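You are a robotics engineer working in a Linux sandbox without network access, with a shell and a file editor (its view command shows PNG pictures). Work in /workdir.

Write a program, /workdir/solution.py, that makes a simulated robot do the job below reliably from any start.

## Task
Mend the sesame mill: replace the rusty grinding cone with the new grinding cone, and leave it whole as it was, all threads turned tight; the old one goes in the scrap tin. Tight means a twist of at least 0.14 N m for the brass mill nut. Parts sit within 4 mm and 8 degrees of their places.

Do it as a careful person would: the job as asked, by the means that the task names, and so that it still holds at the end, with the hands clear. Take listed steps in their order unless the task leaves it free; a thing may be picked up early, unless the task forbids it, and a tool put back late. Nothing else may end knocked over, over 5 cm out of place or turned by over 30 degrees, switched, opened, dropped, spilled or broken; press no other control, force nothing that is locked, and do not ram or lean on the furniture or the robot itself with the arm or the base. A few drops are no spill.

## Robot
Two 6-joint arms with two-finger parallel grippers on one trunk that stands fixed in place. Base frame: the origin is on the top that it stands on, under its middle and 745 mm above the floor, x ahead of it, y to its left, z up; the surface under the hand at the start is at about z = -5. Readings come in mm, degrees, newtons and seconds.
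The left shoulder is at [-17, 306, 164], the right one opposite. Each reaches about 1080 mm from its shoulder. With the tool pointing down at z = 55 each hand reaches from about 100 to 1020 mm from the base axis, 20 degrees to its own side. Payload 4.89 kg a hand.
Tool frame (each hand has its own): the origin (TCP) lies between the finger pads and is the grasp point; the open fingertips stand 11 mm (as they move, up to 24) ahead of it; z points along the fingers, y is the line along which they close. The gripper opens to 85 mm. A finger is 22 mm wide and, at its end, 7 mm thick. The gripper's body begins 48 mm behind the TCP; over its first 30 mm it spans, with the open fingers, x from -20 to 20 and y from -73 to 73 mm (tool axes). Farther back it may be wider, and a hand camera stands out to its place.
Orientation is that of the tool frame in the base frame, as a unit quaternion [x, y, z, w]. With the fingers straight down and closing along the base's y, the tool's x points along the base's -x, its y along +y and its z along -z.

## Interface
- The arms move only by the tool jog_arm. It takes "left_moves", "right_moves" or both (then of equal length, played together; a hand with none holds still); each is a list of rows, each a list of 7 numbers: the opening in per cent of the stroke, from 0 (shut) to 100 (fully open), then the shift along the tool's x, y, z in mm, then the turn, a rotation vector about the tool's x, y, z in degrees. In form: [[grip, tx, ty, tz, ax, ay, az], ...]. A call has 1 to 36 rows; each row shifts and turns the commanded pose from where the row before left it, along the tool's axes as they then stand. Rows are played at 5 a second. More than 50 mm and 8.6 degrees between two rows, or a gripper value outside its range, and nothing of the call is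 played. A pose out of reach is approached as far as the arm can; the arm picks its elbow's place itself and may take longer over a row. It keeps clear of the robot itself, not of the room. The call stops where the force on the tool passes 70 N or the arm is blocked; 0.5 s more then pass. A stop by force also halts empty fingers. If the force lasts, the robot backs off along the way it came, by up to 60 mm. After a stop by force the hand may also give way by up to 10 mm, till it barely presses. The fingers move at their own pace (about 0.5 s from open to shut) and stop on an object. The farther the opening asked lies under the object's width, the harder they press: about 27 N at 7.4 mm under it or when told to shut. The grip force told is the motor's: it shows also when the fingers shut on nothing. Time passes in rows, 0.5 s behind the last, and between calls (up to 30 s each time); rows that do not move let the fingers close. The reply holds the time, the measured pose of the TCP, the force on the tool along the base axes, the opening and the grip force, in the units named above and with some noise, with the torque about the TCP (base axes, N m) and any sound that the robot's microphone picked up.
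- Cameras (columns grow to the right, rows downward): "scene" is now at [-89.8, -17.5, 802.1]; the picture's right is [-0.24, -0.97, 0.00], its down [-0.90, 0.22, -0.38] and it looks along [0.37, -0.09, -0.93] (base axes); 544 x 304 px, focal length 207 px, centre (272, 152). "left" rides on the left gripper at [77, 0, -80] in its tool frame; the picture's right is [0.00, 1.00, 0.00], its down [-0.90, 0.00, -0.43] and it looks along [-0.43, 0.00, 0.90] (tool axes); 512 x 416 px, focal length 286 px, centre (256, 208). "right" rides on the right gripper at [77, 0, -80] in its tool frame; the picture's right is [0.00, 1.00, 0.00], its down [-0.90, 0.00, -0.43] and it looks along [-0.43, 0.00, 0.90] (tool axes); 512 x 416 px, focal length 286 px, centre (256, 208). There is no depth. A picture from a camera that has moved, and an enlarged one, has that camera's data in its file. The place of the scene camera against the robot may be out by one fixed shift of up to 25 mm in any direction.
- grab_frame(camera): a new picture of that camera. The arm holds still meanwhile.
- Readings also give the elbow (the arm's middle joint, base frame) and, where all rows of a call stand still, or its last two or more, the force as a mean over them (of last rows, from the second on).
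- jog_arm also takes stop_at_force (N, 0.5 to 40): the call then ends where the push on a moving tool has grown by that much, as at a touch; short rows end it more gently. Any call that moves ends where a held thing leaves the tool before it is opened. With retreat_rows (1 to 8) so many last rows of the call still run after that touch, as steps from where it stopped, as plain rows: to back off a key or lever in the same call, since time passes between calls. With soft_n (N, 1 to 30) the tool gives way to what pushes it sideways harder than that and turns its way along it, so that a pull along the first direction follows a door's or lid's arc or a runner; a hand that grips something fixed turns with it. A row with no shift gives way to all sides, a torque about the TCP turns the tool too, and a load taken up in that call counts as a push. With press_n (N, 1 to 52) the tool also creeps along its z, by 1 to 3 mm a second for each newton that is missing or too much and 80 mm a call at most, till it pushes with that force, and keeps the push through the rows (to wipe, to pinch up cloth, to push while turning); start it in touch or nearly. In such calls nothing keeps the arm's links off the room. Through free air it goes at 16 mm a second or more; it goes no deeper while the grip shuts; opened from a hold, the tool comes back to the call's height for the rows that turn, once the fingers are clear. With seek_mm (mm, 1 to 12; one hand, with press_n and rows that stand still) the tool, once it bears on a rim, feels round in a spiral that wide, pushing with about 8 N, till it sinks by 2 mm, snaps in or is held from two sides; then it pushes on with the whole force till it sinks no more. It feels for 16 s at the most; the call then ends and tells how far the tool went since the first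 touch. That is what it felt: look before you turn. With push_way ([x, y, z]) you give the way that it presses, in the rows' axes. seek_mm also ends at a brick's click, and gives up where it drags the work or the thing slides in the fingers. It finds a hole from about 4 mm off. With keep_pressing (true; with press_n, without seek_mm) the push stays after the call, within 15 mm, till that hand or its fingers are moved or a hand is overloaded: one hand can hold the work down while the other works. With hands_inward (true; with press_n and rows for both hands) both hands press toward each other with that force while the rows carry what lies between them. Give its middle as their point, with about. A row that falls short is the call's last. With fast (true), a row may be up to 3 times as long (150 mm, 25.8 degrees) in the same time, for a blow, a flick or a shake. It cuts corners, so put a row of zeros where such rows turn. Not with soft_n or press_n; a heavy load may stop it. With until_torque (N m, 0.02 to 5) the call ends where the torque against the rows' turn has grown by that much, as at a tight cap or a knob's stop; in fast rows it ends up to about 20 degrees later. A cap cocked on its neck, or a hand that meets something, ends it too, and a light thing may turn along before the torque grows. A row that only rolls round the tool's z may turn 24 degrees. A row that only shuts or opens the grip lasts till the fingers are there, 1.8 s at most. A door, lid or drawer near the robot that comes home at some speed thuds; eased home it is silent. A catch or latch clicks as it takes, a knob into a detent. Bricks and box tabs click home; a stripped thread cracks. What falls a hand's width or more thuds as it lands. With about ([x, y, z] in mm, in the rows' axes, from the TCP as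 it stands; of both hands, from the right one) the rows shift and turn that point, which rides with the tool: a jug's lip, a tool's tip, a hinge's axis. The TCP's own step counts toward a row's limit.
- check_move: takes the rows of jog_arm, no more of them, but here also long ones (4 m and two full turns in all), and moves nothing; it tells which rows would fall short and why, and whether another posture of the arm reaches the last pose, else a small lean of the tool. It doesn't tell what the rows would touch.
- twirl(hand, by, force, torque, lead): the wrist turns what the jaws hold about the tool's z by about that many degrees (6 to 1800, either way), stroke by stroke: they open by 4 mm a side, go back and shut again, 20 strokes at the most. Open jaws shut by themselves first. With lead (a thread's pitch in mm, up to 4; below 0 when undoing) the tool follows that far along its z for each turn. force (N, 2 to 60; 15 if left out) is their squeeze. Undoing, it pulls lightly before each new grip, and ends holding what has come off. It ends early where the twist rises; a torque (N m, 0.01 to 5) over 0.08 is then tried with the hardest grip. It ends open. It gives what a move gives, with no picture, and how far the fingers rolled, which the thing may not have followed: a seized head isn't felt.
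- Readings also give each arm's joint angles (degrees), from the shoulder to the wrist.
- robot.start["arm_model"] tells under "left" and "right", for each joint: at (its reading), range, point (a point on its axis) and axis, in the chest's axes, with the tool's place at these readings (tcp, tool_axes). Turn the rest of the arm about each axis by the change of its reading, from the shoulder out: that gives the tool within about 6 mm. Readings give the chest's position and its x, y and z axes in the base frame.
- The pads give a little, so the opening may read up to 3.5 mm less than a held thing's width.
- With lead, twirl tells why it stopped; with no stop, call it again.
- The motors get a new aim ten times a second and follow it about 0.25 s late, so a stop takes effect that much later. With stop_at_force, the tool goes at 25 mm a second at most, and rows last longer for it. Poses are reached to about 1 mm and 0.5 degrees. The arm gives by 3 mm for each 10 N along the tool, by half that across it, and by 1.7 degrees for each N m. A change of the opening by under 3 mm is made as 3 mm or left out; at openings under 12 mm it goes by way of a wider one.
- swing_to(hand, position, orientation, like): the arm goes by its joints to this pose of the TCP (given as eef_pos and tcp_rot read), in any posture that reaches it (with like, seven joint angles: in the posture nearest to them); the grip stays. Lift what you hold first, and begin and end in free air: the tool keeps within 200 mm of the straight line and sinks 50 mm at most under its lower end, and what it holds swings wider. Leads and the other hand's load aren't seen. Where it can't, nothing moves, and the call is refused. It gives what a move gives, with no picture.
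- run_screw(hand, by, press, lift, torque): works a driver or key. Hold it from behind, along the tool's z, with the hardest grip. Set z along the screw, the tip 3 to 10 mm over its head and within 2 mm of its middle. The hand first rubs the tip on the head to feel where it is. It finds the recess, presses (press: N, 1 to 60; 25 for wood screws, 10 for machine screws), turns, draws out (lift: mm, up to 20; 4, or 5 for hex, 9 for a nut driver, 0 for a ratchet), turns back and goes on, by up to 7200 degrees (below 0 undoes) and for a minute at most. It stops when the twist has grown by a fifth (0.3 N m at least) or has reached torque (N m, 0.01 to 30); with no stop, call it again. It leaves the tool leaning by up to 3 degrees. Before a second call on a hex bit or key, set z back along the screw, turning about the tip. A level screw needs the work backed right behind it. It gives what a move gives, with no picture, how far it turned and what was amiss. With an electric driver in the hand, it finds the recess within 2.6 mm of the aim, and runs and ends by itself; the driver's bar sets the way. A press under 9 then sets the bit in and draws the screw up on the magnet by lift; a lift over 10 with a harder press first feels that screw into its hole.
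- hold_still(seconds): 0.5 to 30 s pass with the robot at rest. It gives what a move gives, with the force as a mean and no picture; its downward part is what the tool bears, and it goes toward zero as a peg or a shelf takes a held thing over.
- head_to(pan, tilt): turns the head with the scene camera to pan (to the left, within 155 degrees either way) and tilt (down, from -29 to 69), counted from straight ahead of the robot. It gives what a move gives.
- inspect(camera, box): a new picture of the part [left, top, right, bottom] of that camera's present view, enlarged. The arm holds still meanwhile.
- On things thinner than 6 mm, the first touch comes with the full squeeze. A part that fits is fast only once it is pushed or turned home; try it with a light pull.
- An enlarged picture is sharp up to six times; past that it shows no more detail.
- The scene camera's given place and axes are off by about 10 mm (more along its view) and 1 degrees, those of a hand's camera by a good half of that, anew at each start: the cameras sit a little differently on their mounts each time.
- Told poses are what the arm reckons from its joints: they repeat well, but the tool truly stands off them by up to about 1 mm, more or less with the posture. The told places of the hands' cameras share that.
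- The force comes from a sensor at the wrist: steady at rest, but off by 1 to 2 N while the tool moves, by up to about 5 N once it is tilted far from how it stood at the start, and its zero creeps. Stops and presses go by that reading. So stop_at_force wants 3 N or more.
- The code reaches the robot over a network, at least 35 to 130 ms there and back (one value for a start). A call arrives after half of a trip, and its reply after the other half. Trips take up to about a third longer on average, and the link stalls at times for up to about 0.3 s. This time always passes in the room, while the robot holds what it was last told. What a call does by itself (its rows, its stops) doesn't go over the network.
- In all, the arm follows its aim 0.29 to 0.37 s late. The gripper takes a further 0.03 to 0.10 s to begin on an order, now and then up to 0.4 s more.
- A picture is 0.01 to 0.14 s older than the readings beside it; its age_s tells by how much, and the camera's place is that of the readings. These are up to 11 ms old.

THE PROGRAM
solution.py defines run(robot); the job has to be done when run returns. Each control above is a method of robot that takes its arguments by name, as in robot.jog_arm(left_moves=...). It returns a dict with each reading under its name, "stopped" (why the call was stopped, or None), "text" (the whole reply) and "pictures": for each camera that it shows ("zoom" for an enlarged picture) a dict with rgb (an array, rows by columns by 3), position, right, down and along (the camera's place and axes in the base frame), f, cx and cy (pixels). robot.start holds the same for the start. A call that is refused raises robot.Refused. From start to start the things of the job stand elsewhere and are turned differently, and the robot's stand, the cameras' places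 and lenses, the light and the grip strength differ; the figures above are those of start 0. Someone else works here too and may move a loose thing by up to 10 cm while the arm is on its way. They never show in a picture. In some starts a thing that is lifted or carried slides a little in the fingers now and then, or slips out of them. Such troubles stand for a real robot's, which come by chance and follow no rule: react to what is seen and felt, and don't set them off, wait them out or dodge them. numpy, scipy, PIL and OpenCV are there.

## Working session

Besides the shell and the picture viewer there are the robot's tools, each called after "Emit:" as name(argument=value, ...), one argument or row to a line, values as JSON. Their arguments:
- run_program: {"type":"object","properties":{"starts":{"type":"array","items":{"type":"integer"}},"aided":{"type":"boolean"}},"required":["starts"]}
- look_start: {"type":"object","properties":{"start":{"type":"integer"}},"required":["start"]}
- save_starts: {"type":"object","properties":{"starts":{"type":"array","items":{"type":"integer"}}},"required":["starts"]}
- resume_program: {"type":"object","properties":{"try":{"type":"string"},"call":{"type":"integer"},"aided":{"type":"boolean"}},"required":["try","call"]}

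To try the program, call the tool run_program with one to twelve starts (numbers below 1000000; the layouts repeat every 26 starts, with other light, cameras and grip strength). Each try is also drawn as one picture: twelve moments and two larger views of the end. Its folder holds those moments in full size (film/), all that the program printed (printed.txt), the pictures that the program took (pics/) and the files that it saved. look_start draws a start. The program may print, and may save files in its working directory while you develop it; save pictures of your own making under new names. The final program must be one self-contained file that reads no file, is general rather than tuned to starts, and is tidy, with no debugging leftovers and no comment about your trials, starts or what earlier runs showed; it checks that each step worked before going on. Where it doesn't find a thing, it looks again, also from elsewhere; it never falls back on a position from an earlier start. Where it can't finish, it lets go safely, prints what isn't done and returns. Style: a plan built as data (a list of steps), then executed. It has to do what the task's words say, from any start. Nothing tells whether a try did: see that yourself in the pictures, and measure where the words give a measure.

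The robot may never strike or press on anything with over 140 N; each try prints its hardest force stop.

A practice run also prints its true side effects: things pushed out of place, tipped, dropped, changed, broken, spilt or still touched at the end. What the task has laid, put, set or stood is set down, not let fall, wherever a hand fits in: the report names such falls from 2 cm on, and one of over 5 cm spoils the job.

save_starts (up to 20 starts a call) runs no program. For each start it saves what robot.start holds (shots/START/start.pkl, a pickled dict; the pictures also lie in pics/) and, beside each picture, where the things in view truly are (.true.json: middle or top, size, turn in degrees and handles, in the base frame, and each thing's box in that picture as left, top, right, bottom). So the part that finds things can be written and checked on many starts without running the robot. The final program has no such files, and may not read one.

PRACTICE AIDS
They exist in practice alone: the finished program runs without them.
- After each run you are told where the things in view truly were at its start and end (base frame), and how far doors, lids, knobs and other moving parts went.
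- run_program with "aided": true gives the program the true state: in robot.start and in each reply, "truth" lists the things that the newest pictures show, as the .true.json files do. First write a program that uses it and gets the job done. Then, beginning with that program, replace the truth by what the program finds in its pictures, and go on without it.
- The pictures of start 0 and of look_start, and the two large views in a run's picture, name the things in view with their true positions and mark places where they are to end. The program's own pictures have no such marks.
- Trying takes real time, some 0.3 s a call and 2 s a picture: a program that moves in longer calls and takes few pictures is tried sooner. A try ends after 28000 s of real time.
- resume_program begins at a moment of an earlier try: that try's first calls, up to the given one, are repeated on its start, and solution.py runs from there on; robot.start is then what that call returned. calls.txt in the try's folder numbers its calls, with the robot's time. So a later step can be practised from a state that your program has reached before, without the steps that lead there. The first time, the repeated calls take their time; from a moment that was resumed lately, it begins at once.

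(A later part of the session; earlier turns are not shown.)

```bash
cd /workdir && cat src/c_view.py && cat dev/base.py && cat /tmp/t.py
```

```text
from b_models import *

# ---------------------------------------------------------------- pictures and edge fitting


class Camera:
    """A camera's name, picture size and the error of its mount as far as it is known."""

    def __init__(self, name, picture):
        self.name = name
        self.height, self.width = picture['rgb'].shape[:2]
        self.f, self.centre = picture['f'], np.array([picture['cx'], picture['cy']])
        self.error = np.eye(4)
        self.calibrated = False


class View:
    """One picture with its camera's pose; screens are the (shape, pose) pairs known to be in the way."""

    def __init__(self, picture, camera, tool=None, screens=()):
        self.rgb = np.asarray(picture['rgb'])
        self.f, self.centre = picture['f'], np.array([picture['cx'], picture['cy']]) - 0.5
        self.told = shift(*picture['position'])
        axes = np.c_[picture['right'], picture['down'], picture['along']]
        self.told[:3, :3] = Rotation.from_matrix(axes).as_matrix()
        self.camera, self.tool, self.screens = camera, tool, list(screens)
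        self.smooth = cv2.GaussianBlur(self.rgb.astype(np.float32), (0, 0), 1.0)
        level = cv2.GaussianBlur(self.smooth.mean(2), (0, 0), 8)[..., None] + 40
        self.slopes = [cv2.Sobel(self.smooth, -1, 1 - k, k) / (8 * level) for k in (0, 1)]
        self.hues = name_colours(self.smooth)
        self._maps = {}

    @property
    def pose(self):
        return self.told @ self.camera.error

    @property
    def eye(self):
        return self.pose[:3, 3]

    def pixels(self, points, pose=None):
        local = apply(inv(self.pose if pose is None else pose), points)
        return local[..., :2] / np.maximum(local[..., 2:], 1.0) * self.f + self.centre

    def scale(self, point):
        return self.f / max(apply(inv(self.pose), point)[2], 1.0)

    def on_plane(self, pixels, z):
        flat = (np.asarray(pixels, float) - self.centre) / self.f
        rays = np.concatenate([flat, np.ones_like(flat[..., :1])], -1) @ self.pose[:3, :3].T
        return self.eye + rays * (z - self.eye[2]) / np.minimum(rays[..., 2:], -1e-3)

    def shows(self, pixels, border=3):
        return ((pixels >= border) & (pixels < np.array(self.rgb.shape[1::-1]) - border)).all(-1)

    def unscreened(self, points, margin=1.0):
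        free = self.shows(self.pixels(points))
        for shape, pose in self.screens:
            free[free] = ~shape.hides(apply(inv(pose), points[free]), apply(inv(pose), self.eye), margin)
        return free

    def colours(self, points):
        return sample(self.smooth, self.pixels(points)[:, None])[:, 0]

    def outline(self, shape, pose, camera_pose=None):
        """Visible edge points of a shape: in its own frame, in pixels, and their normals in the picture."""
        camera_pose = self.pose if camera_pose is None else camera_pose
        points, tangents = shape.edges_seen(apply(inv(pose), camera_pose[:3, 3]))
        if all(shape is not screen for screen, _ in self.screens):
            free = self.unscreened(apply(pose, points))
            points, tangents = points[free], tangents[free]
        pixels = self.pixels(apply(pose, points), camera_pose)
        along = self.pixels(apply(pose, points + 0.1 * tangents), camera_pose) - pixels
        normals = along[:, ::-1] * (1, -1) / (norm(along)[:, None] + 1e-9)
        inside = self.shows(pixels)
        return points[inside], pixels[inside], normals[inside]

    def edge_strength(self, pixels, normals):
        slope_x, slope_y = (sample(slope, pixels) for slope in self.slopes)
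        return across(slope_x, slope_y, normals[..., :1], normals[..., 1:])

    def maps(self, shrink):
        """At a reduced size: how edge-like the picture is in eight directions, and how like each named colour."""
        if shrink not in self._maps:
            maps = {name: likeness[::shrink, ::shrink] for name, likeness in self.hues.items()}
            for way in range(8):
                angle = way * np.pi / 8
                strength = clarity(across(*self.slopes, float(np.cos(angle)), float(np.sin(angle))))
                strength = cv2.dilate(strength, np.ones((shrink | 1, shrink | 1), np.uint8))
                maps[way] = cv2.GaussianBlur(strength, (0, 0), 0.6 * shrink)[::shrink, ::shrink]
            self._maps[shrink] = maps
        return self._maps[shrink]

    def painted(self, shape, pose):
        """The pixels at which each of a shape's colours should show."""
        spots = {}
        for name, points in shape.paint.items():
            points = apply(pose, points[~shape.hides(points, apply(inv(pose), self.eye), -0.6)])
            points = points[self.unscreened(points)]
            if len(points):
                spots[name] = self.pixels(points)
        return spots


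def ramp(values, zero, one):
    return np.clip((values - zero) / (one - zero), 0, 1)


def name_colours(rgb):
    red, green, blue = np.moveaxis(np.log(rgb + 8), -1, 0)
    warm, yellow, light = red - green, green - blue, rgb.max(-1)
    pale = (abs(warm) < 0.1) & (light > 110) & (yellow > 0.03) & (yellow < 0.35)
    beige = float(np.percentile(yellow[pale], 70)) if pale.sum() > 500 else 0.15
    neutral = ramp(abs(warm), 0.22, 0.12)
    return {
        'table': neutral * ramp(abs(yellow - beige), 0.16, 0.09) * ramp(light, 70, 100),
        'steel': neutral * ramp(beige - yellow, 0.02, 0.08) * ramp(yellow, -0.25, -0.15) * ramp(light, 50, 90),
        'black': ramp(abs(warm), 0.4, 0.25) * ramp(light, 150, 90) * ramp(yellow, -0.35, -0.22),
        'brass': ramp(yellow - beige, 0.03, 0.3) * ramp(warm - 0.6 * yellow, 0.15, 0.0),
        'brown': ramp(warm, 0.12, 0.3) * ramp(warm - 0.5 * yellow, -0.05, 0.1),
        'blue': ramp(yellow, -0.16, -0.26) * ramp(warm, -0.15, -0.3),
    }


def sample(image, pixels):
    if not pixels.size:
        return np.zeros(pixels.shape[:2] + image.shape[2:], np.float32)
    return cv2.remap(image, pixels.astype(np.float32), None, cv2.INTER_LINEAR, borderMode=cv2.BORDER_REPLICATE)


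def across(slope_x, slope_y, normal_x, normal_y):
    over, along = slope_x * normal_x + slope_y * normal_y, slope_y * normal_x - slope_x * normal_y
    return np.maximum(np.sqrt(np.einsum('...k,...k', over, over)) - np.sqrt(np.einsum('...k,...k', along, along)), 0)


def clarity(strength):
    return strength ** 2 / (strength ** 2 + 0.03 ** 2)


def nearest_edges(view, pixels, normals, reach):
    """For each outline point, the best edge within reach pixels along its normal, and how clear it is."""
    steps = np.arange(-np.ceil(reach) - 1, np.ceil(reach) + 2)
    strength = view.edge_strength(pixels[:, None] + steps[:, None] * normals[:, None], normals[:, None])
    before, here, after = strength[:, :-2], strength[:, 1:-1], strength[:, 2:]
    merit = ((here >= before) & (here > after)) * clarity(here) * np.exp(-0.8 * (steps[1:-1] / reach) ** 2)
    best = np.arange(len(pixels)), merit.argmax(1)
    fraction = (before - after)[best] / (2 * (before - 2 * here + after)[best] - 1e-9)
    offsets = steps[1:-1][best[1]] + np.clip(fraction, -0.5, 0.5)
    return pixels + offsets[:, None] * normals, (merit[best] > 0) * clarity(here[best])


def fit_edges(layout, spread, reaches):
    """Finds the parameters, zero give or take spread, that lay the model edges on the pictures' edges.

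    layout(parameters) lists (view, camera pose, shape, shape pose); reaches are search widths in mm.
    """
    spread = np.asarray(spread, float)
    found = np.zeros(len(spread))
    for reach in reaches:
        matches = []
        for view, camera_pose, shape, pose in layout(found):
            points, pixels, normals = view.outline(shape, pose, camera_pose)
            width = max(reach * view.scale(apply(pose, shape.middle)), 1.5)
            matches.append((points, normals / (0.3 * width), *nearest_edges(view, pixels, normals, width)))

        def misses(parameters):
            return np.concatenate([((view.pixels(apply(pose, points), camera_pose) - targets) * normals).sum(1)
                                   for (view, camera_pose, _, pose), (points, normals, targets, _)
                                   in zip(layout(parameters), matches)])

        clear = np.concatenate([match[3] for match in matches])
        miss = misses(found)
        slope = np.array([(misses(found + 0.01 * unit) - miss) / 0.01 for unit in np.eye(len(found))]).T
        step = np.zeros(len(found))
        for _ in range(6):
            weighted = slope.T * clear / (1 + (miss + slope @ step) ** 2) ** 1.5
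            step = -np.linalg.solve(weighted @ slope + np.diag(spread ** -2), weighted @ miss + found / spread ** 2)
        found += step
    return found


def agreement(view, shape, pose, slack=0.3):
    """How well the picture bears out a shape's visible edges and colours, from 0 to 1."""
    _, pixels, normals = view.outline(shape, pose)
    if len(pixels) < max(12, 0.1 * shape.sharp.sum()):
        return 0.0
    width = max(slack * view.scale(apply(pose, shape.middle)), 1.0)
    targets, clear = nearest_edges(view, pixels, normals, width)
    edges = np.mean(clear * np.exp(-0.5 * (norm(targets - pixels) / width) ** 2))
    colours = [sample(view.hues[name], spots[None]).mean() for name, spots in view.painted(shape, pose).items()]
    return float(edges * (0.4 + 0.6 * ramp(np.mean(colours or [1]), 0.05, 0.4)))


def nudged(pose, parameters, pivot, axes):
    """The pose shifted along and turned about the given axes, through a point in its own frame."""
    frame = shift(*apply(pose, pivot))
    frame[:3, :3] = axes[:3, :3]
    return frame @ shift(*parameters[:3]) @ turn(*parameters[3:6]) @ inv(frame) @ pose


def refine(view, shape, pose, spread, axes=np.eye(4), reaches=(2.0, 1.3, 0.8, 0.5, 0.4)):
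    found = fit_edges(lambda p: [(view, view.pose, shape, nudged(pose, p, shape.middle, axes))], spread, reaches)
    pose = nudged(pose, found, shape.middle, axes)
    return pose, agreement(view, shape, pose)


def search(view, shape, poses, radius, grain=1.0):
    """Slides each pose level by up to radius mm to where its edges and colours match best; best first."""
    shrink = max(1, round(grain * view.scale(apply(poses[0], shape.middle))))
    spans = [int(np.clip(radius * view.scale(apply(pose, shape.middle)) / shrink, 1, 150)) for pose in poses]
    rim = max(spans)
    maps = {key: np.pad(layer, rim + 1) for key, layer in view.maps(shrink).items()}

    def slide(keys, pixels, span):
        cells = np.rint(pixels / shrink).astype(int) + rim + 1
        return sum(maps[key][v - span:v + span + 1, u - span:u + span + 1] for key, (u, v) in zip(keys, cells)) / len(cells)

    results = []
    for pose, span in zip(poses, spans):
        _, pixels, normals = view.outline(shape, pose)
        if len(pixels) < max(12, 0.1 * shape.sharp.sum()):
            continue
        stride = len(pixels) // 120 + 1
        ways = np.rint(np.arctan2(normals[::stride, 1], normals[::stride, 0]) * 8 / np.pi).astype(int) % 8
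        score = slide(ways, pixels[::stride], span) * min(1, len(pixels) / (0.3 * shape.sharp.sum()))
        colours = [slide([name] * len(spots), spots, span) for name, spots in view.painted(shape, pose).items()]
        if shape.paint:
            score *= 0.25 + 0.75 * np.mean(colours or [0.3], axis=0)
        row, column = np.unravel_index(score.argmax(), score.shape)
        middle = apply(pose, shape.middle)
        moved = view.on_plane(view.pixels(middle) + (np.array([column, row]) - span) * shrink, middle[2])
        results.append((shift(*(moved - middle)) @ pose, float(score.max())))
    return sorted(results, key=lambda result: -result[1])


def match(view, shape, poses, radius, spread, axes=np.eye(4), tries=3):
    """The best fitting pose near any of the given ones, with its agreement."""
    grain = float(np.clip(radius / 25, 0.8, 3.0))
    reaches = (2.0 * grain, 1.3 * grain, 0.8 * grain, 0.6, 0.4)
    fits = [refine(view, shape, pose, spread, axes, reaches)
            for pose, _ in search(view, shape, poses, radius, grain)[:tries]]
    return max(fits, key=lambda fit: fit[1], default=(poses[0], 0.0))


def sightings(view, kind, table, most=5):
    """Likely poses of a kind of thing anywhere on the table in a wide picture; best first."""
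    size = np.ptp(kind.shape.corners, axis=0)
    colour, points = next(iter(kind.shape.paint.items()))
    width = size.min() * view.scale(view.on_plane(np.array(view.rgb.shape[1::-1]) / 2, table))
    blob = (cv2.GaussianBlur(view.hues[colour], (0, 0), max(1.0, 0.3 * width))
            - cv2.GaussianBlur(view.hues[colour], (0, 0), max(3.0, width * size.max() / size.min() / 2)))
    rows, columns = np.nonzero((blob == ndimage.maximum_filter(blob, int(width) | 5)) & (blob > 0.04))
    order = np.argsort(-blob[rows, columns])
    spots = view.on_plane(np.c_[columns, rows][order], table + points[:, 2].min())
    spots = spots[view.unscreened(spots, -10) & (abs(spots[:, 0] - 250) < 500) & (abs(spots[:, 1]) < 800)]
    found = [result for spot in spots[:3 * most]
             for result in search(view, kind.shape, kind.resting(spot, table), 0.6 * size.max(), 3.0)[:1]]
    distinct = []
    for pose, score in sorted(found, key=lambda result: -result[1]):
        if score > 0.1 and all(apart(pose, other) > 0.5 * size.max() for other in distinct):
            distinct.append(pose)
    return distinct[:most]

import numpy as np, pickle, cv2
from scipy.spatial.transform import Rotation as Rot
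from PIL import Image

def down(yaw, tilt=0.0):
    """tool down; yaw=0: tool x along -x"""
    return Rot.from_euler('z', yaw, degrees=True).as_matrix() @ np.diag([-1., 1, -1]) @ Rot.from_euler('y', tilt, degrees=True).as_matrix()

class B:
    def __init__(s, robot):
        s.r = robot; s.s = dict(robot.start); s.grip = {h: min(100, s.s[h+'_grip_width']/0.85) for h in ('left', 'right')}; s.n = 0
        s.truth = robot.start.get('truth')
    def up(s, r):
        s.s.update(r)
        if r.get('truth'): s.truth = r['truth']
        return r
    def pose(s, h):
        return np.array(s.s[h+'_eef_pos'], float), Rot.from_quat(s.s[h+'_tcp_rot']).as_matrix()
    def rows(s, h, way, step=40, ang=8, grip=None):
        p, R = s.pose(h); out = []
        g = s.grip[h] if grip is None else grip
        for q, Q in way:
            q = np.array(q, float); Q = R if Q is None else Q
            rv = Rot.from_matrix(R.T @ Q).as_rotvec(degrees=True)
            n = int(max(1, np.ceil(np.linalg.norm(q-p)/step), np.ceil(np.linalg.norm(rv)/ang)))
            d = (q-p)/n; dR = Rot.from_rotvec(rv/n, degrees=True).as_matrix()
            for i in range(n):
                out.append([float(g)] + [float(v) for v in R.T@d] + [float(v) for v in rv/n]); R = R@dR
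            p = q
        return out
    def go(s, h, q, Q=None, step=40, ang=8, grip=None, **k):
        if grip is not None: s.grip[h] = grip
        rows = s.rows(h, [(q, Q)], step, ang)
        for i in range(0, len(rows), 36):
            r = s.up(s.r.jog_arm(**{h+'_moves': rows[i:i+36]}, **k))
            if r['stopped']: break
        s.show(h, 'go %s' % np.round(q, 1), r)
        return r
    def setgrip(s, h, g):
        s.grip[h] = g
        r = s.up(s.r.jog_arm(**{h+'_moves': [[g, 0, 0, 0, 0, 0, 0]]*2}))
        s.show(h, 'grip', r); return r
    def show(s, h, tag, r):
        print(tag, 't', r['time'], r[h+'_eef_pos'], 'F', r[h+'_force'], 'M', r[h+'_moment'], 'w', r[h+'_grip_width'], r[h+'_finger_force'], 'J', r[h+'_joint angles'], 'STOP' if r['stopped'] else '', r['stopped'] or '', [l for l in r['text'].split('\n') if not l.startswith(('left_', 'right_', 'time', 'chest', 'head'))], list(r.get('pictures', {})))
    def keep(s, name, r, cam):
        p = r['pictures'][cam]
        pickle.dump({'pic': p, 'state': {k: v for k, v in s.s.items() if k not in ('pictures',)}}, open(name+'.pkl', 'wb'))
        Image.fromarray(p['rgb']).save(name+'.png'); return p
    def grab(s, cam, name):
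        return s.keep(name, s.up(s.r.grab_frame(camera=cam)), cam)
    def zoom(s, cam, box, name):
        return s.keep(name, s.up(s.r.inspect(camera=cam, box=[int(v) for v in box])), 'zoom')
    def thing(s, name):
        t = s.truth['things'] if isinstance(s.truth, dict) else s.truth
        return [x for x in t if x['name'] == name][0]
    def campose(s, h):
        p, R = s.pose(h)
        return dict(position=p+R@[77, 0, -80], right=R@[0, 1, 0], down=R@[-.903, 0, -.43], along=R@[-.43, 0, .903], f=286, cx=256, cy=208)
    def zoomat(s, cam, P, half, name):
        c = s.r.start['pictures']['scene'] if cam == 'scene' else s.campose(cam)
        u, v, z = proj(c, P); r = half*c['f']/z
        W, H = (544, 304) if cam == 'scene' else (512, 416)
        return s.zoom(cam, [max(0, u-r), max(0, v-r), min(W, u+r), min(H, v+r)], name)

def proj(c, P):
    d = np.array(P, float)-c['position']; z = d@c['along']
    return c['cx']+c['f']*(d@c['right'])/z, c['cy']+c['f']*(d@c['down'])/z, z
import sys, json, os, time; sys.path.insert(0,'/workdir/dev')
from dv import *
for s in sorted(int(x) for x in os.listdir('shots')):
    if s==26: continue
    st=pickle.load(open(f'shots/{s}/start.pkl','rb')); p=st['pictures']['scene']; v=View(p,Camera('scene',p))
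    T={t['name']:t for t in json.load(open(f'shots/{s}/pics/000_scene.true.json'))['things']}
    out=[]; t0=time.time(); bad=False
    for nm,k in (('sesame mill',MILL),('scrap tin',TIN),('new grinding cone',NEW_CONE)):
        c=np.array(T[nm].get('centre',T[nm].get('top'))); S=sightings(v,k,-5)
        e=[norm((apply(q,k.shape.middle)-c)[:2]) for q in S]; i=int(np.argmin(e)) if e else -1
        bad|= i!=0 or e[0]>35
        out.append(f'{i}/{len(S)} {e[i]:.0f}mm {wrap(yaw_of(S[i])-T[nm]["yaw"],k.rests[0][1]):.0f}d tilt{tilt_of(S[i]):.0f}' if e else 'NONE')
    if bad or s%26==17 or s==0: print(s,' | '.join(out),f'{time.time()-t0:.1f}s')
```

```bash
cd /workdir && cat dev/dv.py && cat dev/e7.py && cat /tmp/mm.py /tmp/mont.py
```

```text
import sys; sys.path.insert(0,'/workdir/src')
from c_view import *
import pickle, glob
from scipy.optimize import least_squares
from PIL import Image
CAM=None
def load(run,name,hand='right',cam=None):
    global CAM
    d=pickle.load(open(glob.glob(f'/workdir/runs/{run:03d}_*/{name}.pkl')[0],'rb'))
    s=d['state']; W=np.eye(4); W[:3,:3]=Rotation.from_quat(s[hand+'_tcp_rot']).as_matrix(); W[:3,3]=s[hand+'_eef_pos']
    if CAM is None: CAM=Camera(hand,d['pic']); CAM.error=shift(-3.14,-4.59,-4.53)@turn(.03,-.12,-.56)
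    v=View(d['pic'],cam or CAM,W); v.opening=s[hand+'_grip_width']; v.name=name
    return v
def draw(view,items,k=2,text=''):
    im=cv2.resize(view.rgb,None,fx=k,fy=k,interpolation=cv2.INTER_CUBIC)
    for j,(shape,pose) in enumerate(items):
        _,px,_=view.outline(shape,pose)
        for u,v in (px+.5)*k-.5: cv2.circle(im,(int(round(u)),int(round(v))),1 if k>1 else 0,[(0,255,0),(255,0,255),(0,255,255),(255,0,0)][j%4],-1)
    cv2.putText(im,text,(5,15),0,.5,(255,0,0),1)
    return im
def sheet(ims,n,path='/tmp/m.png'):
    h=max(i.shape[0] for i in ims); w=max(i.shape[1] for i in ims)
    W=np.zeros((h*((len(ims)+n-1)//n),w*n,3),np.uint8)
    for k,i in enumerate(ims): W[k//n*h:k//n*h+i.shape[0],k%n*w:k%n*w+i.shape[1]]=i
    Image.fromarray(W).save(path)
def ortho(view,origin,ex,ey,xr,yr,k=5,grid=10):
    """resample picture onto a plane with a mm grid"""
    xs=np.arange(xr[0],xr[1],1/k); ys=np.arange(yr[1],yr[0],-1/k)
    P=np.array(origin)+xs[None,:,None]*np.array(ex)+ys[:,None,None]*np.array(ey)
    im=cv2.remap(view.rgb,view.pixels(P).astype(np.float32),None,cv2.INTER_CUBIC)
    im=(255*(im/255.)**.7).astype(np.uint8); o=im.copy()
    for x in range(int(np.ceil(xr[0]/grid))*grid,xr[1],grid):
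        u=int((x-xr[0])*k); cv2.line(o,(u,0),(u,9999),(0,255,255),1); 
    for y in range(int(np.ceil(yr[0]/grid))*grid,yr[1],grid):
        u=int((yr[1]-y)*k); cv2.line(o,(0,u),(9999,u),(0,255,255),1)
    im=cv2.addWeighted(im,.7,o,.3,0)
    for x in range(int(np.ceil(xr[0]/grid))*grid,xr[1],grid): cv2.putText(im,str(x),(int((x-xr[0])*k),10),0,.35,(0,0,255),1)
    for y in range(int(np.ceil(yr[0]/grid))*grid,yr[1],grid): cv2.putText(im,str(y),(0,int((yr[1]-y)*k)),0,.35,(0,0,255),1)
    return im
def side(view,o,xr,yr,k=5):
    d=np.array(o)-view.eye; ex=np.array([d[1],-d[0],0]); ex/=norm(ex)
    return ortho(view,o,ex,[0,0,1],xr,yr,k)
from scipy.spatial import cKDTree
def fitdims(build, d0, reaches=(3,2,1.5,1,.6,.4,.3), fixed=()):
    """build(dict)-> list of (view, campose, shape, pose)"""
    keys=[k for k in d0 if k not in fixed]; d=dict(d0)
    for reach in reaches:
        L=build(d); M=[]
        for v,cp,sh,po in L:
            pts,px,nr=v.outline(sh,po,cp); w=max(reach*v.scale(apply(po,sh.middle)),1.5)
            M.append((pts,nr/(.3*w),*nearest_edges(v,px,nr,w)))
        def miss(L):
            o=[]
            for (v,cp,sh,po),(pts,nr,tg,_) in zip(L,M):
                if not hasattr(sh,'tree'): sh.tree=cKDTree(sh.points)
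                dd,ii=sh.tree.query(pts); q=np.where((dd<.03)[:,None],sh.points[ii],pts) if len(pts) else pts
                o.append(((v.pixels(apply(po,q),cp)-tg)*nr).sum(1))
            return np.concatenate(o)
        m=miss(L); cl=np.concatenate([x[3] for x in M])
        J=np.array([(miss(build({**d,k:d[k]+.003}))-m)/.003 for k in keys]).T
        st=np.zeros(len(keys)); off=np.array([d[k]-d0[k] for k in keys])
        for _ in range(6):
            W=J.T*cl/(1+(m+J@st)**2)**1.5
            H=W@J+np.eye(len(keys))*.3
            st=-np.linalg.solve(H,W@m+off*.3)
        for k,s in zip(keys,st): d[k]+=s
    sd=np.sqrt(np.diag(np.linalg.inv(H)))
    print(', '.join(f'{k}={d[k]:.2f}({s:.2f})' for k,s in zip(keys,sd)))
    return d
def P6(d,n): return shift(d[n+'x'],d[n+'y'],d[n+'z'])@turn(z=d.get(n+'c',0))@turn(d.get(n+'a',0),d.get(n+'b',0),0)
def fing(v):
    w=v.opening; tip=11+np.sqrt(57.5**2-(w/2-5.5)**2)-44
    v.screens=[(Shape(screens=[block((-12,12),(s*w/2,s*(w/2+8)),(tip-40,tip)) for s in (1,-1)]+[block((-18,18),(s*w/2,s*75),(-70,tip-30)) for s in (1,-1)]+[block((-12,12),(s*w/2,s*(w/2+20)),(tip-40,tip-4)) for s in (1,-1)]),v.tool)]
    return v
def tr(b, *names):
    for n in names:
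        try: t = b.thing(n); print('   ', n, t['centre'], t['yaw'], t['tilt'], t['foot_top_z'])
        except Exception: print('   no', n)
def jog(b, h, rows, tag, **k):
    r = b.up(b.r.jog_arm(**{h+'_moves': rows}, **k)); b.show(h, tag, r); return r
def run(robot):
    b = B(robot); h = 'right'; b.grip[h] = 0
    G = 30
    def stroke(deg, g, lead=1.25, **k):
        n = int(np.ceil(abs(deg)/22)); return jog(b, h, [[g, 0, 0, deg/360*lead/n, 0, 0, deg/n]]*n, f'stroke {deg}', **k)
    def pull(g):
        jog(b, h, [[g, 0, 0, -1.5, 0, 0, 0]]+[[g, 0, 0, 0, 0, 0, 0]]*3, 'pull')
        jog(b, h, [[g, 0, 0, 1.5, 0, 0, 0]], 'back')
    def see(): b.grab(h, 'a'); tr(b, 'brass mill nut', 'sesame mill', 'mill crank')
    pull(0); see()
    try: stroke(160, 0, until_torque=.1)
    except robot.Refused as e:
        print('refused', e)
    see()
    pull(0)
    for k in range(4):
        b.setgrip(h, 48); stroke(-310, 48, 0); b.setgrip(h, G)
        try: stroke(310, G, lead=0 if k % 2 else 1.25, until_torque=.1, **(dict(press_n=2) if k % 2 else {}))
        except robot.Refused as e: print('refused', e); stroke(310, G, 0)
        see()
    for k in range(4):
        r = b.up(robot.twirl(hand=h, by=1080, force=20, lead=1.25, torque=0.25))
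        b.show(h, 'twirl', r); see()
        if r['stopped']: break
    b.zoomat(h, b.pose(h)[0]-[0, 0, 15], 30, 'tight')
    stroke(-b.s[h+'_joint angles'][6], 48, 0)
    b.setgrip(h, 0)
    for k in range(8):
        jog(b, h, [[0, 0, 0, 0, 0, 0, -1.5]]+[[0]*7]*3, 'undo')
    see()
    print(' '*3000)
import sys
from PIL import Image, ImageDraw
n=int(sys.argv[1]); fs=sys.argv[2:]
ims=[Image.open(f).convert('RGB') for f in fs]
w=max(i.width for i in ims); h=max(i.height for i in ims)
W=Image.new('RGB',(w*n,h*((len(fs)+n-1)//n)))
for k,im in enumerate(ims):
    ImageDraw.Draw(im).text((5,5),fs[k][-40:],fill=(255,0,0))
    W.paste(im,((k%n)*w,(k//n)*h))
W.save('/tmp/m.png')
import pickle, json, sys
from PIL import Image, ImageDraw
ids=[int(a) for a in sys.argv[1:]]
W=Image.new('RGB',(816*2,456*((len(ids)+1)//2)))
    s=pickle.load(open(f'shots/{i}/start.pkl','rb'))
    im=Image.fromarray(s['pictures']['scene']['rgb']).resize((816,456),Image.LANCZOS)
    ImageDraw.Draw(im).text((5,5),str(i),fill=(255,0,0))
    W.paste(im,((k%2)*816,(k//2)*456))
W.save('/tmp/m.png')
```

```bash
cd /workdir && python /tmp/mont.py 0 2 3 12 17 95 && cp /tmp/m.png /tmp/m1.png && python /tmp/mm.py 3 runs/006_start2/nutA0.png runs/008_start2/hub0.png runs/008_start2/co0.png runs/009_start2/nh.png runs/009_start2/ch.png runs/009_start2/uh.png; cat runs/012_start2/printed.txt | cut -c1-420 | head -30; cat shots/2/pics/000_scene.true.json | head -c 2500
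```

```text
pull t 435.3 [159.6, 80.4, 215.2] F [-0.3, -0.2, -0.1] M [0.0, -0.04, 0.0] w 27.7 36.8 J [63.6, 3.2, 0.0, 106.3, 109.3, 90.1, -6.0]   ["right joints allow a turn about the tool's z of: [180.0, -170.0]"] []
back t 436.2 [159.6, 80.4, 213.2] F [-0.6, 0.0, 1.1] M [-0.04, -0.09, 0.02] w 27.7 37.2 J [63.6, 3.3, 0.0, 106.5, 109.6, 90.1, -6.0]   ["right joints allow a turn about the tool's z of: [180.0, -170.0]"] []
    brass mill nut [159.0, 80.0, 196.0] 47.0 0 [188.0, 204.0]
    sesame mill [159.0, 80.0, 96.0] -111.0 0 [-3.0, 195.0]
    mill crank [144.0, 39.0, 185.0] -110.0 4 [159.0, 211.0]
stroke 160 t 438.8 [159.5, 79.7, 212.7] F [-0.7, -3.4, 0.5] M [-0.1, -0.17, 0.04] w 27.7 36.4 J [63.4, 3.1, 0.0, 106.8, 109.9, 89.9, 153.8]   ["right joints allow a turn about the tool's z of: [20.0, -330.0]"] []
    brass mill nut [159.0, 80.0, 196.0] -113.0 0 [188.0, 204.0]
    sesame mill [159.0, 80.0, 96.0] -111.0 0 [-3.0, 195.0]
    mill crank [144.0, 39.0, 185.0] -110.0 4 [159.0, 211.0]
pull t 440.5 [159.5, 79.7, 212.7] F [-0.6, -2.8, -1.5] M [-0.1, -0.22, 0.04] w 27.7 37.2 J [63.4, 3.1, 0.0, 106.8, 109.9, 89.9, 154.0]   ["right joints allow a turn about the tool's z of: [20.0, -330.0]"] []
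back t 441.4 [159.5, 79.7, 212.7] F [-0.5, -3.8, 1.0] M [-0.05, -0.16, 0.03] w 27.7 37.3 J [63.5, 3.1, 0.0, 106.8, 109.9, 89.9, 154.0]   ["right joints allow a turn about the tool's z of: [20.0, -330.0]"] []
grip t 443.1 [159.5, 79.6, 212.7] F [-0.9, 0.7, 0.2] M [-0.1, -0.12, 0.01] w 40.9 0.0 J [63.4, 3.1, 0.0, 106.9, 110.0, 89.9, 153.9]   ["right joints allow a turn about the tool's z of: [20.0, -330.0]"] []
stroke -310 t 446.8 [159.3, 80.4, 212.6] F [-0.3, 0.1, 0.5] M [-0.02, -0.06, -0.01] w 40.9 0.0 J [63.6, 3.3, 0.0, 106.6, 109.8, 90.2, -156.2]   ["right joints allow a turn about the tool's z of: [330.0, -20.0]"] []
grip t 448.3 [159.5, 80.1, 212.8] F [-0.3, -0.2, 0.8] M [-0.01, -0.07, -0.01] w 27.7 17.4 J [63.6, 3.3, 0.0, 106.6, 109.7, 90.2, -156.2]   ["right joints allow a turn about the tool's z of: [330.0, -20.0]"] []
stroke 310 t 453.2 [159.6, 80.0, 211.6] F [-0.9, -0.2, 3.3] M [-0.04, -0.07, 0.03] w 27.7 17.0 J [63.5, 3.1, 0.0, 107.0, 110.3, 90.0, 154.1]   ["right joints allow a turn about the tool's z of: [20.0, -330.0]"] []
    brass mill nut [159.0, 80.0, 195.0] -68.0 0 [187.0, 203.0]
    sesame mill [159.0, 80.0, 96.0] -111.0 0 [-3.0, 195.0]
    mill crank [144.0, 39.0, 185.0] -110.0 4 [159.0, 211.0]
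grip t 454.7 [159.4, 80.1, 210.6] F [-0.4, 0.6, 0.6] M [-0.08, -0.05, 0.01] w 41.2 0.1 J [63.5, 3.2, 0.0, 107.1, 110.4, 90.0, 154.2]   ["right joints allow a turn about the tool's z of: [20.0, -330.0]"] []
stroke -310 t 458.4 [159.2, 80.1, 210.9] F [-0.8, 0.0, 0.3] M [0.0, -0.12, 0.0] w 41.2 0.2 J [63.6, 3.3, 0.0, 106.9, 110.1, 90.1, -156.1]   ["right joints allow a turn about the tool's z of: [330.0, -20.0]"] []
grip t 459.9 [159.3, 79.9, 211.0] F [-0.6, 0.5, 0.4] M [-0.09, -0.11, -0.01] w 27.7 17.1 J [63.5, 3.2, 0.0, 106.9, 110.1, 90.1, -156.1]   ["right joints allow a turn about the tool's z of: [330.0, -20.0]"] []
stroke 310 t 465.0 [159.4, 79.9, 209.9] F [-1.2, 0.0, 3.1] M [-0.07, -0.12, 0.03] w 27.7 16.9 J [63.5, 3.3, 0.0, 107.1, 110.4, 90.1, 154.1]   ["right joints allow a turn about the tool's z of: [20.0, -330.0]"] []
    brass mill nut [159.0, 80.0, 193.0] -23.0 0 [185.0, 201.0]
    sesame mill [159.0, 80.0, 96.0] -111.0 0 [-3.0, 195.0]
    mill crank [144.0, 39.0, 185.0] -110.0 4 [159.0, 211.0]
grip t 466.5 [159.6, 80.2, 208.8] F [-0.6, 0.3, 0.1] M [-0.05, -0.1, 0.0] w 41.2 0.1 J [63.5, 3.3, 0.0, 107.2, 110.5, 90.1, 154.1]   ["right joints allow a turn about the tool's z of: [20.0, -330.0]"] []
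stroke -310 t 470.2 [159.4, 80.2, 209.0] F [-1.1, 0.2, 0.5] M [-0.02, -0.15, 0.0] w 41.2 0.1 J [63.6, 3.3, 0.0, 107.2, 110.5, 90.1, -156.0]   ["right joints allow a turn about the tool's z of: [330.0, -20.0]"] []
grip t 471.7 [159.5, 80.2, 209.1] F [-1.2, -0.1, 0.7] M [0.0, -0.16, 0.0] w 27.7 17.0 J [63.6, 3.3, 0.0, 107.2, 110.5, 90.1, -155.9]   ["right joints allow a turn about the tool's z of: [330.0, -20.0]"] []
stroke 310 t 476.2 [159.5, 79.6, 208.3] F [-1.2, 0.4, -0.4] M [-0.09, -0.15, 0.02] w 27.7 16.7 J [63.5, 3.3, 0.0, 107.3, 110.7, 90.0, 153.9]   ["right joints allow a turn about the tool's z of: [20.0, -330.0]"] []
    brass mill nut [159.0, 80.0, 192.0] 22.0 0 [184.0, 200.0]
{"time_s": 0.0, "things": [{"name": "sesame mill", "centre": [159.0, 80.0, 96.0], "size": [170.0, 150.0, 199.0], "yaw": -110.0, "tilt": 0, "foot_top_z": [-3.0, 195.0], "box": [223, 138, 291, 204]}, {"name": "new grinding cone", "centre": [292.0, -113.0, 47.0], "size": [49.0, 49.0, 100.0], "yaw": 59.0, "tilt": 0, "foot_top_z": [-3.0, 97.0], "box": [313, 127, 329, 148]}, {"name": "mill crank", "centre": [144.0, 39.0, 184.0], "size": [116.0, 32.0, 44.0], "yaw": -110.0, "tilt": 4, "foot_top_z": [158.0, 211.0], "box": [246, 148, 290, 172]}, {"name": "brass mill nut", "centre": [159.0, 80.0, 189.0], "size": [30.0, 30.0, 16.0], "yaw": -110.0, "tilt": 0, "foot_top_z": [181.0, 197.0], "box": [248, 143, 260, 155]}, {"name": "rusty grinding cone", "centre": [159.0, 80.0, 130.0], "size": [49.0, 49.0, 100.0], "yaw": -110.0, "tilt": 0, "foot_top_z": [80.0, 180.0], "box": [247, 155, 264, 169]}, {"name": "scrap tin", "top": [73.0, -162.0, 1.0], "size": [144.0, 114.0], "yaw": -119.0}, {"name": "sesame mill leaflet", "centre": [480.0, 145.0, 129.0], "size": [420.0, 193.0, 265.0], "yaw": -94.0, "tilt": 0, "foot_top_z":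 [-3.0, 262.0], "box": [183, 8, 325, 121]}, {"name": "shed crock", "centre": [554.0, -545.0, 73.0], "size": [140.0, 133.0, 152.0], "yaw": -91.0, "tilt": 0, "foot_top_z": [-3.0, 148.0], "box": [427, 54, 485, 104]}]}
```

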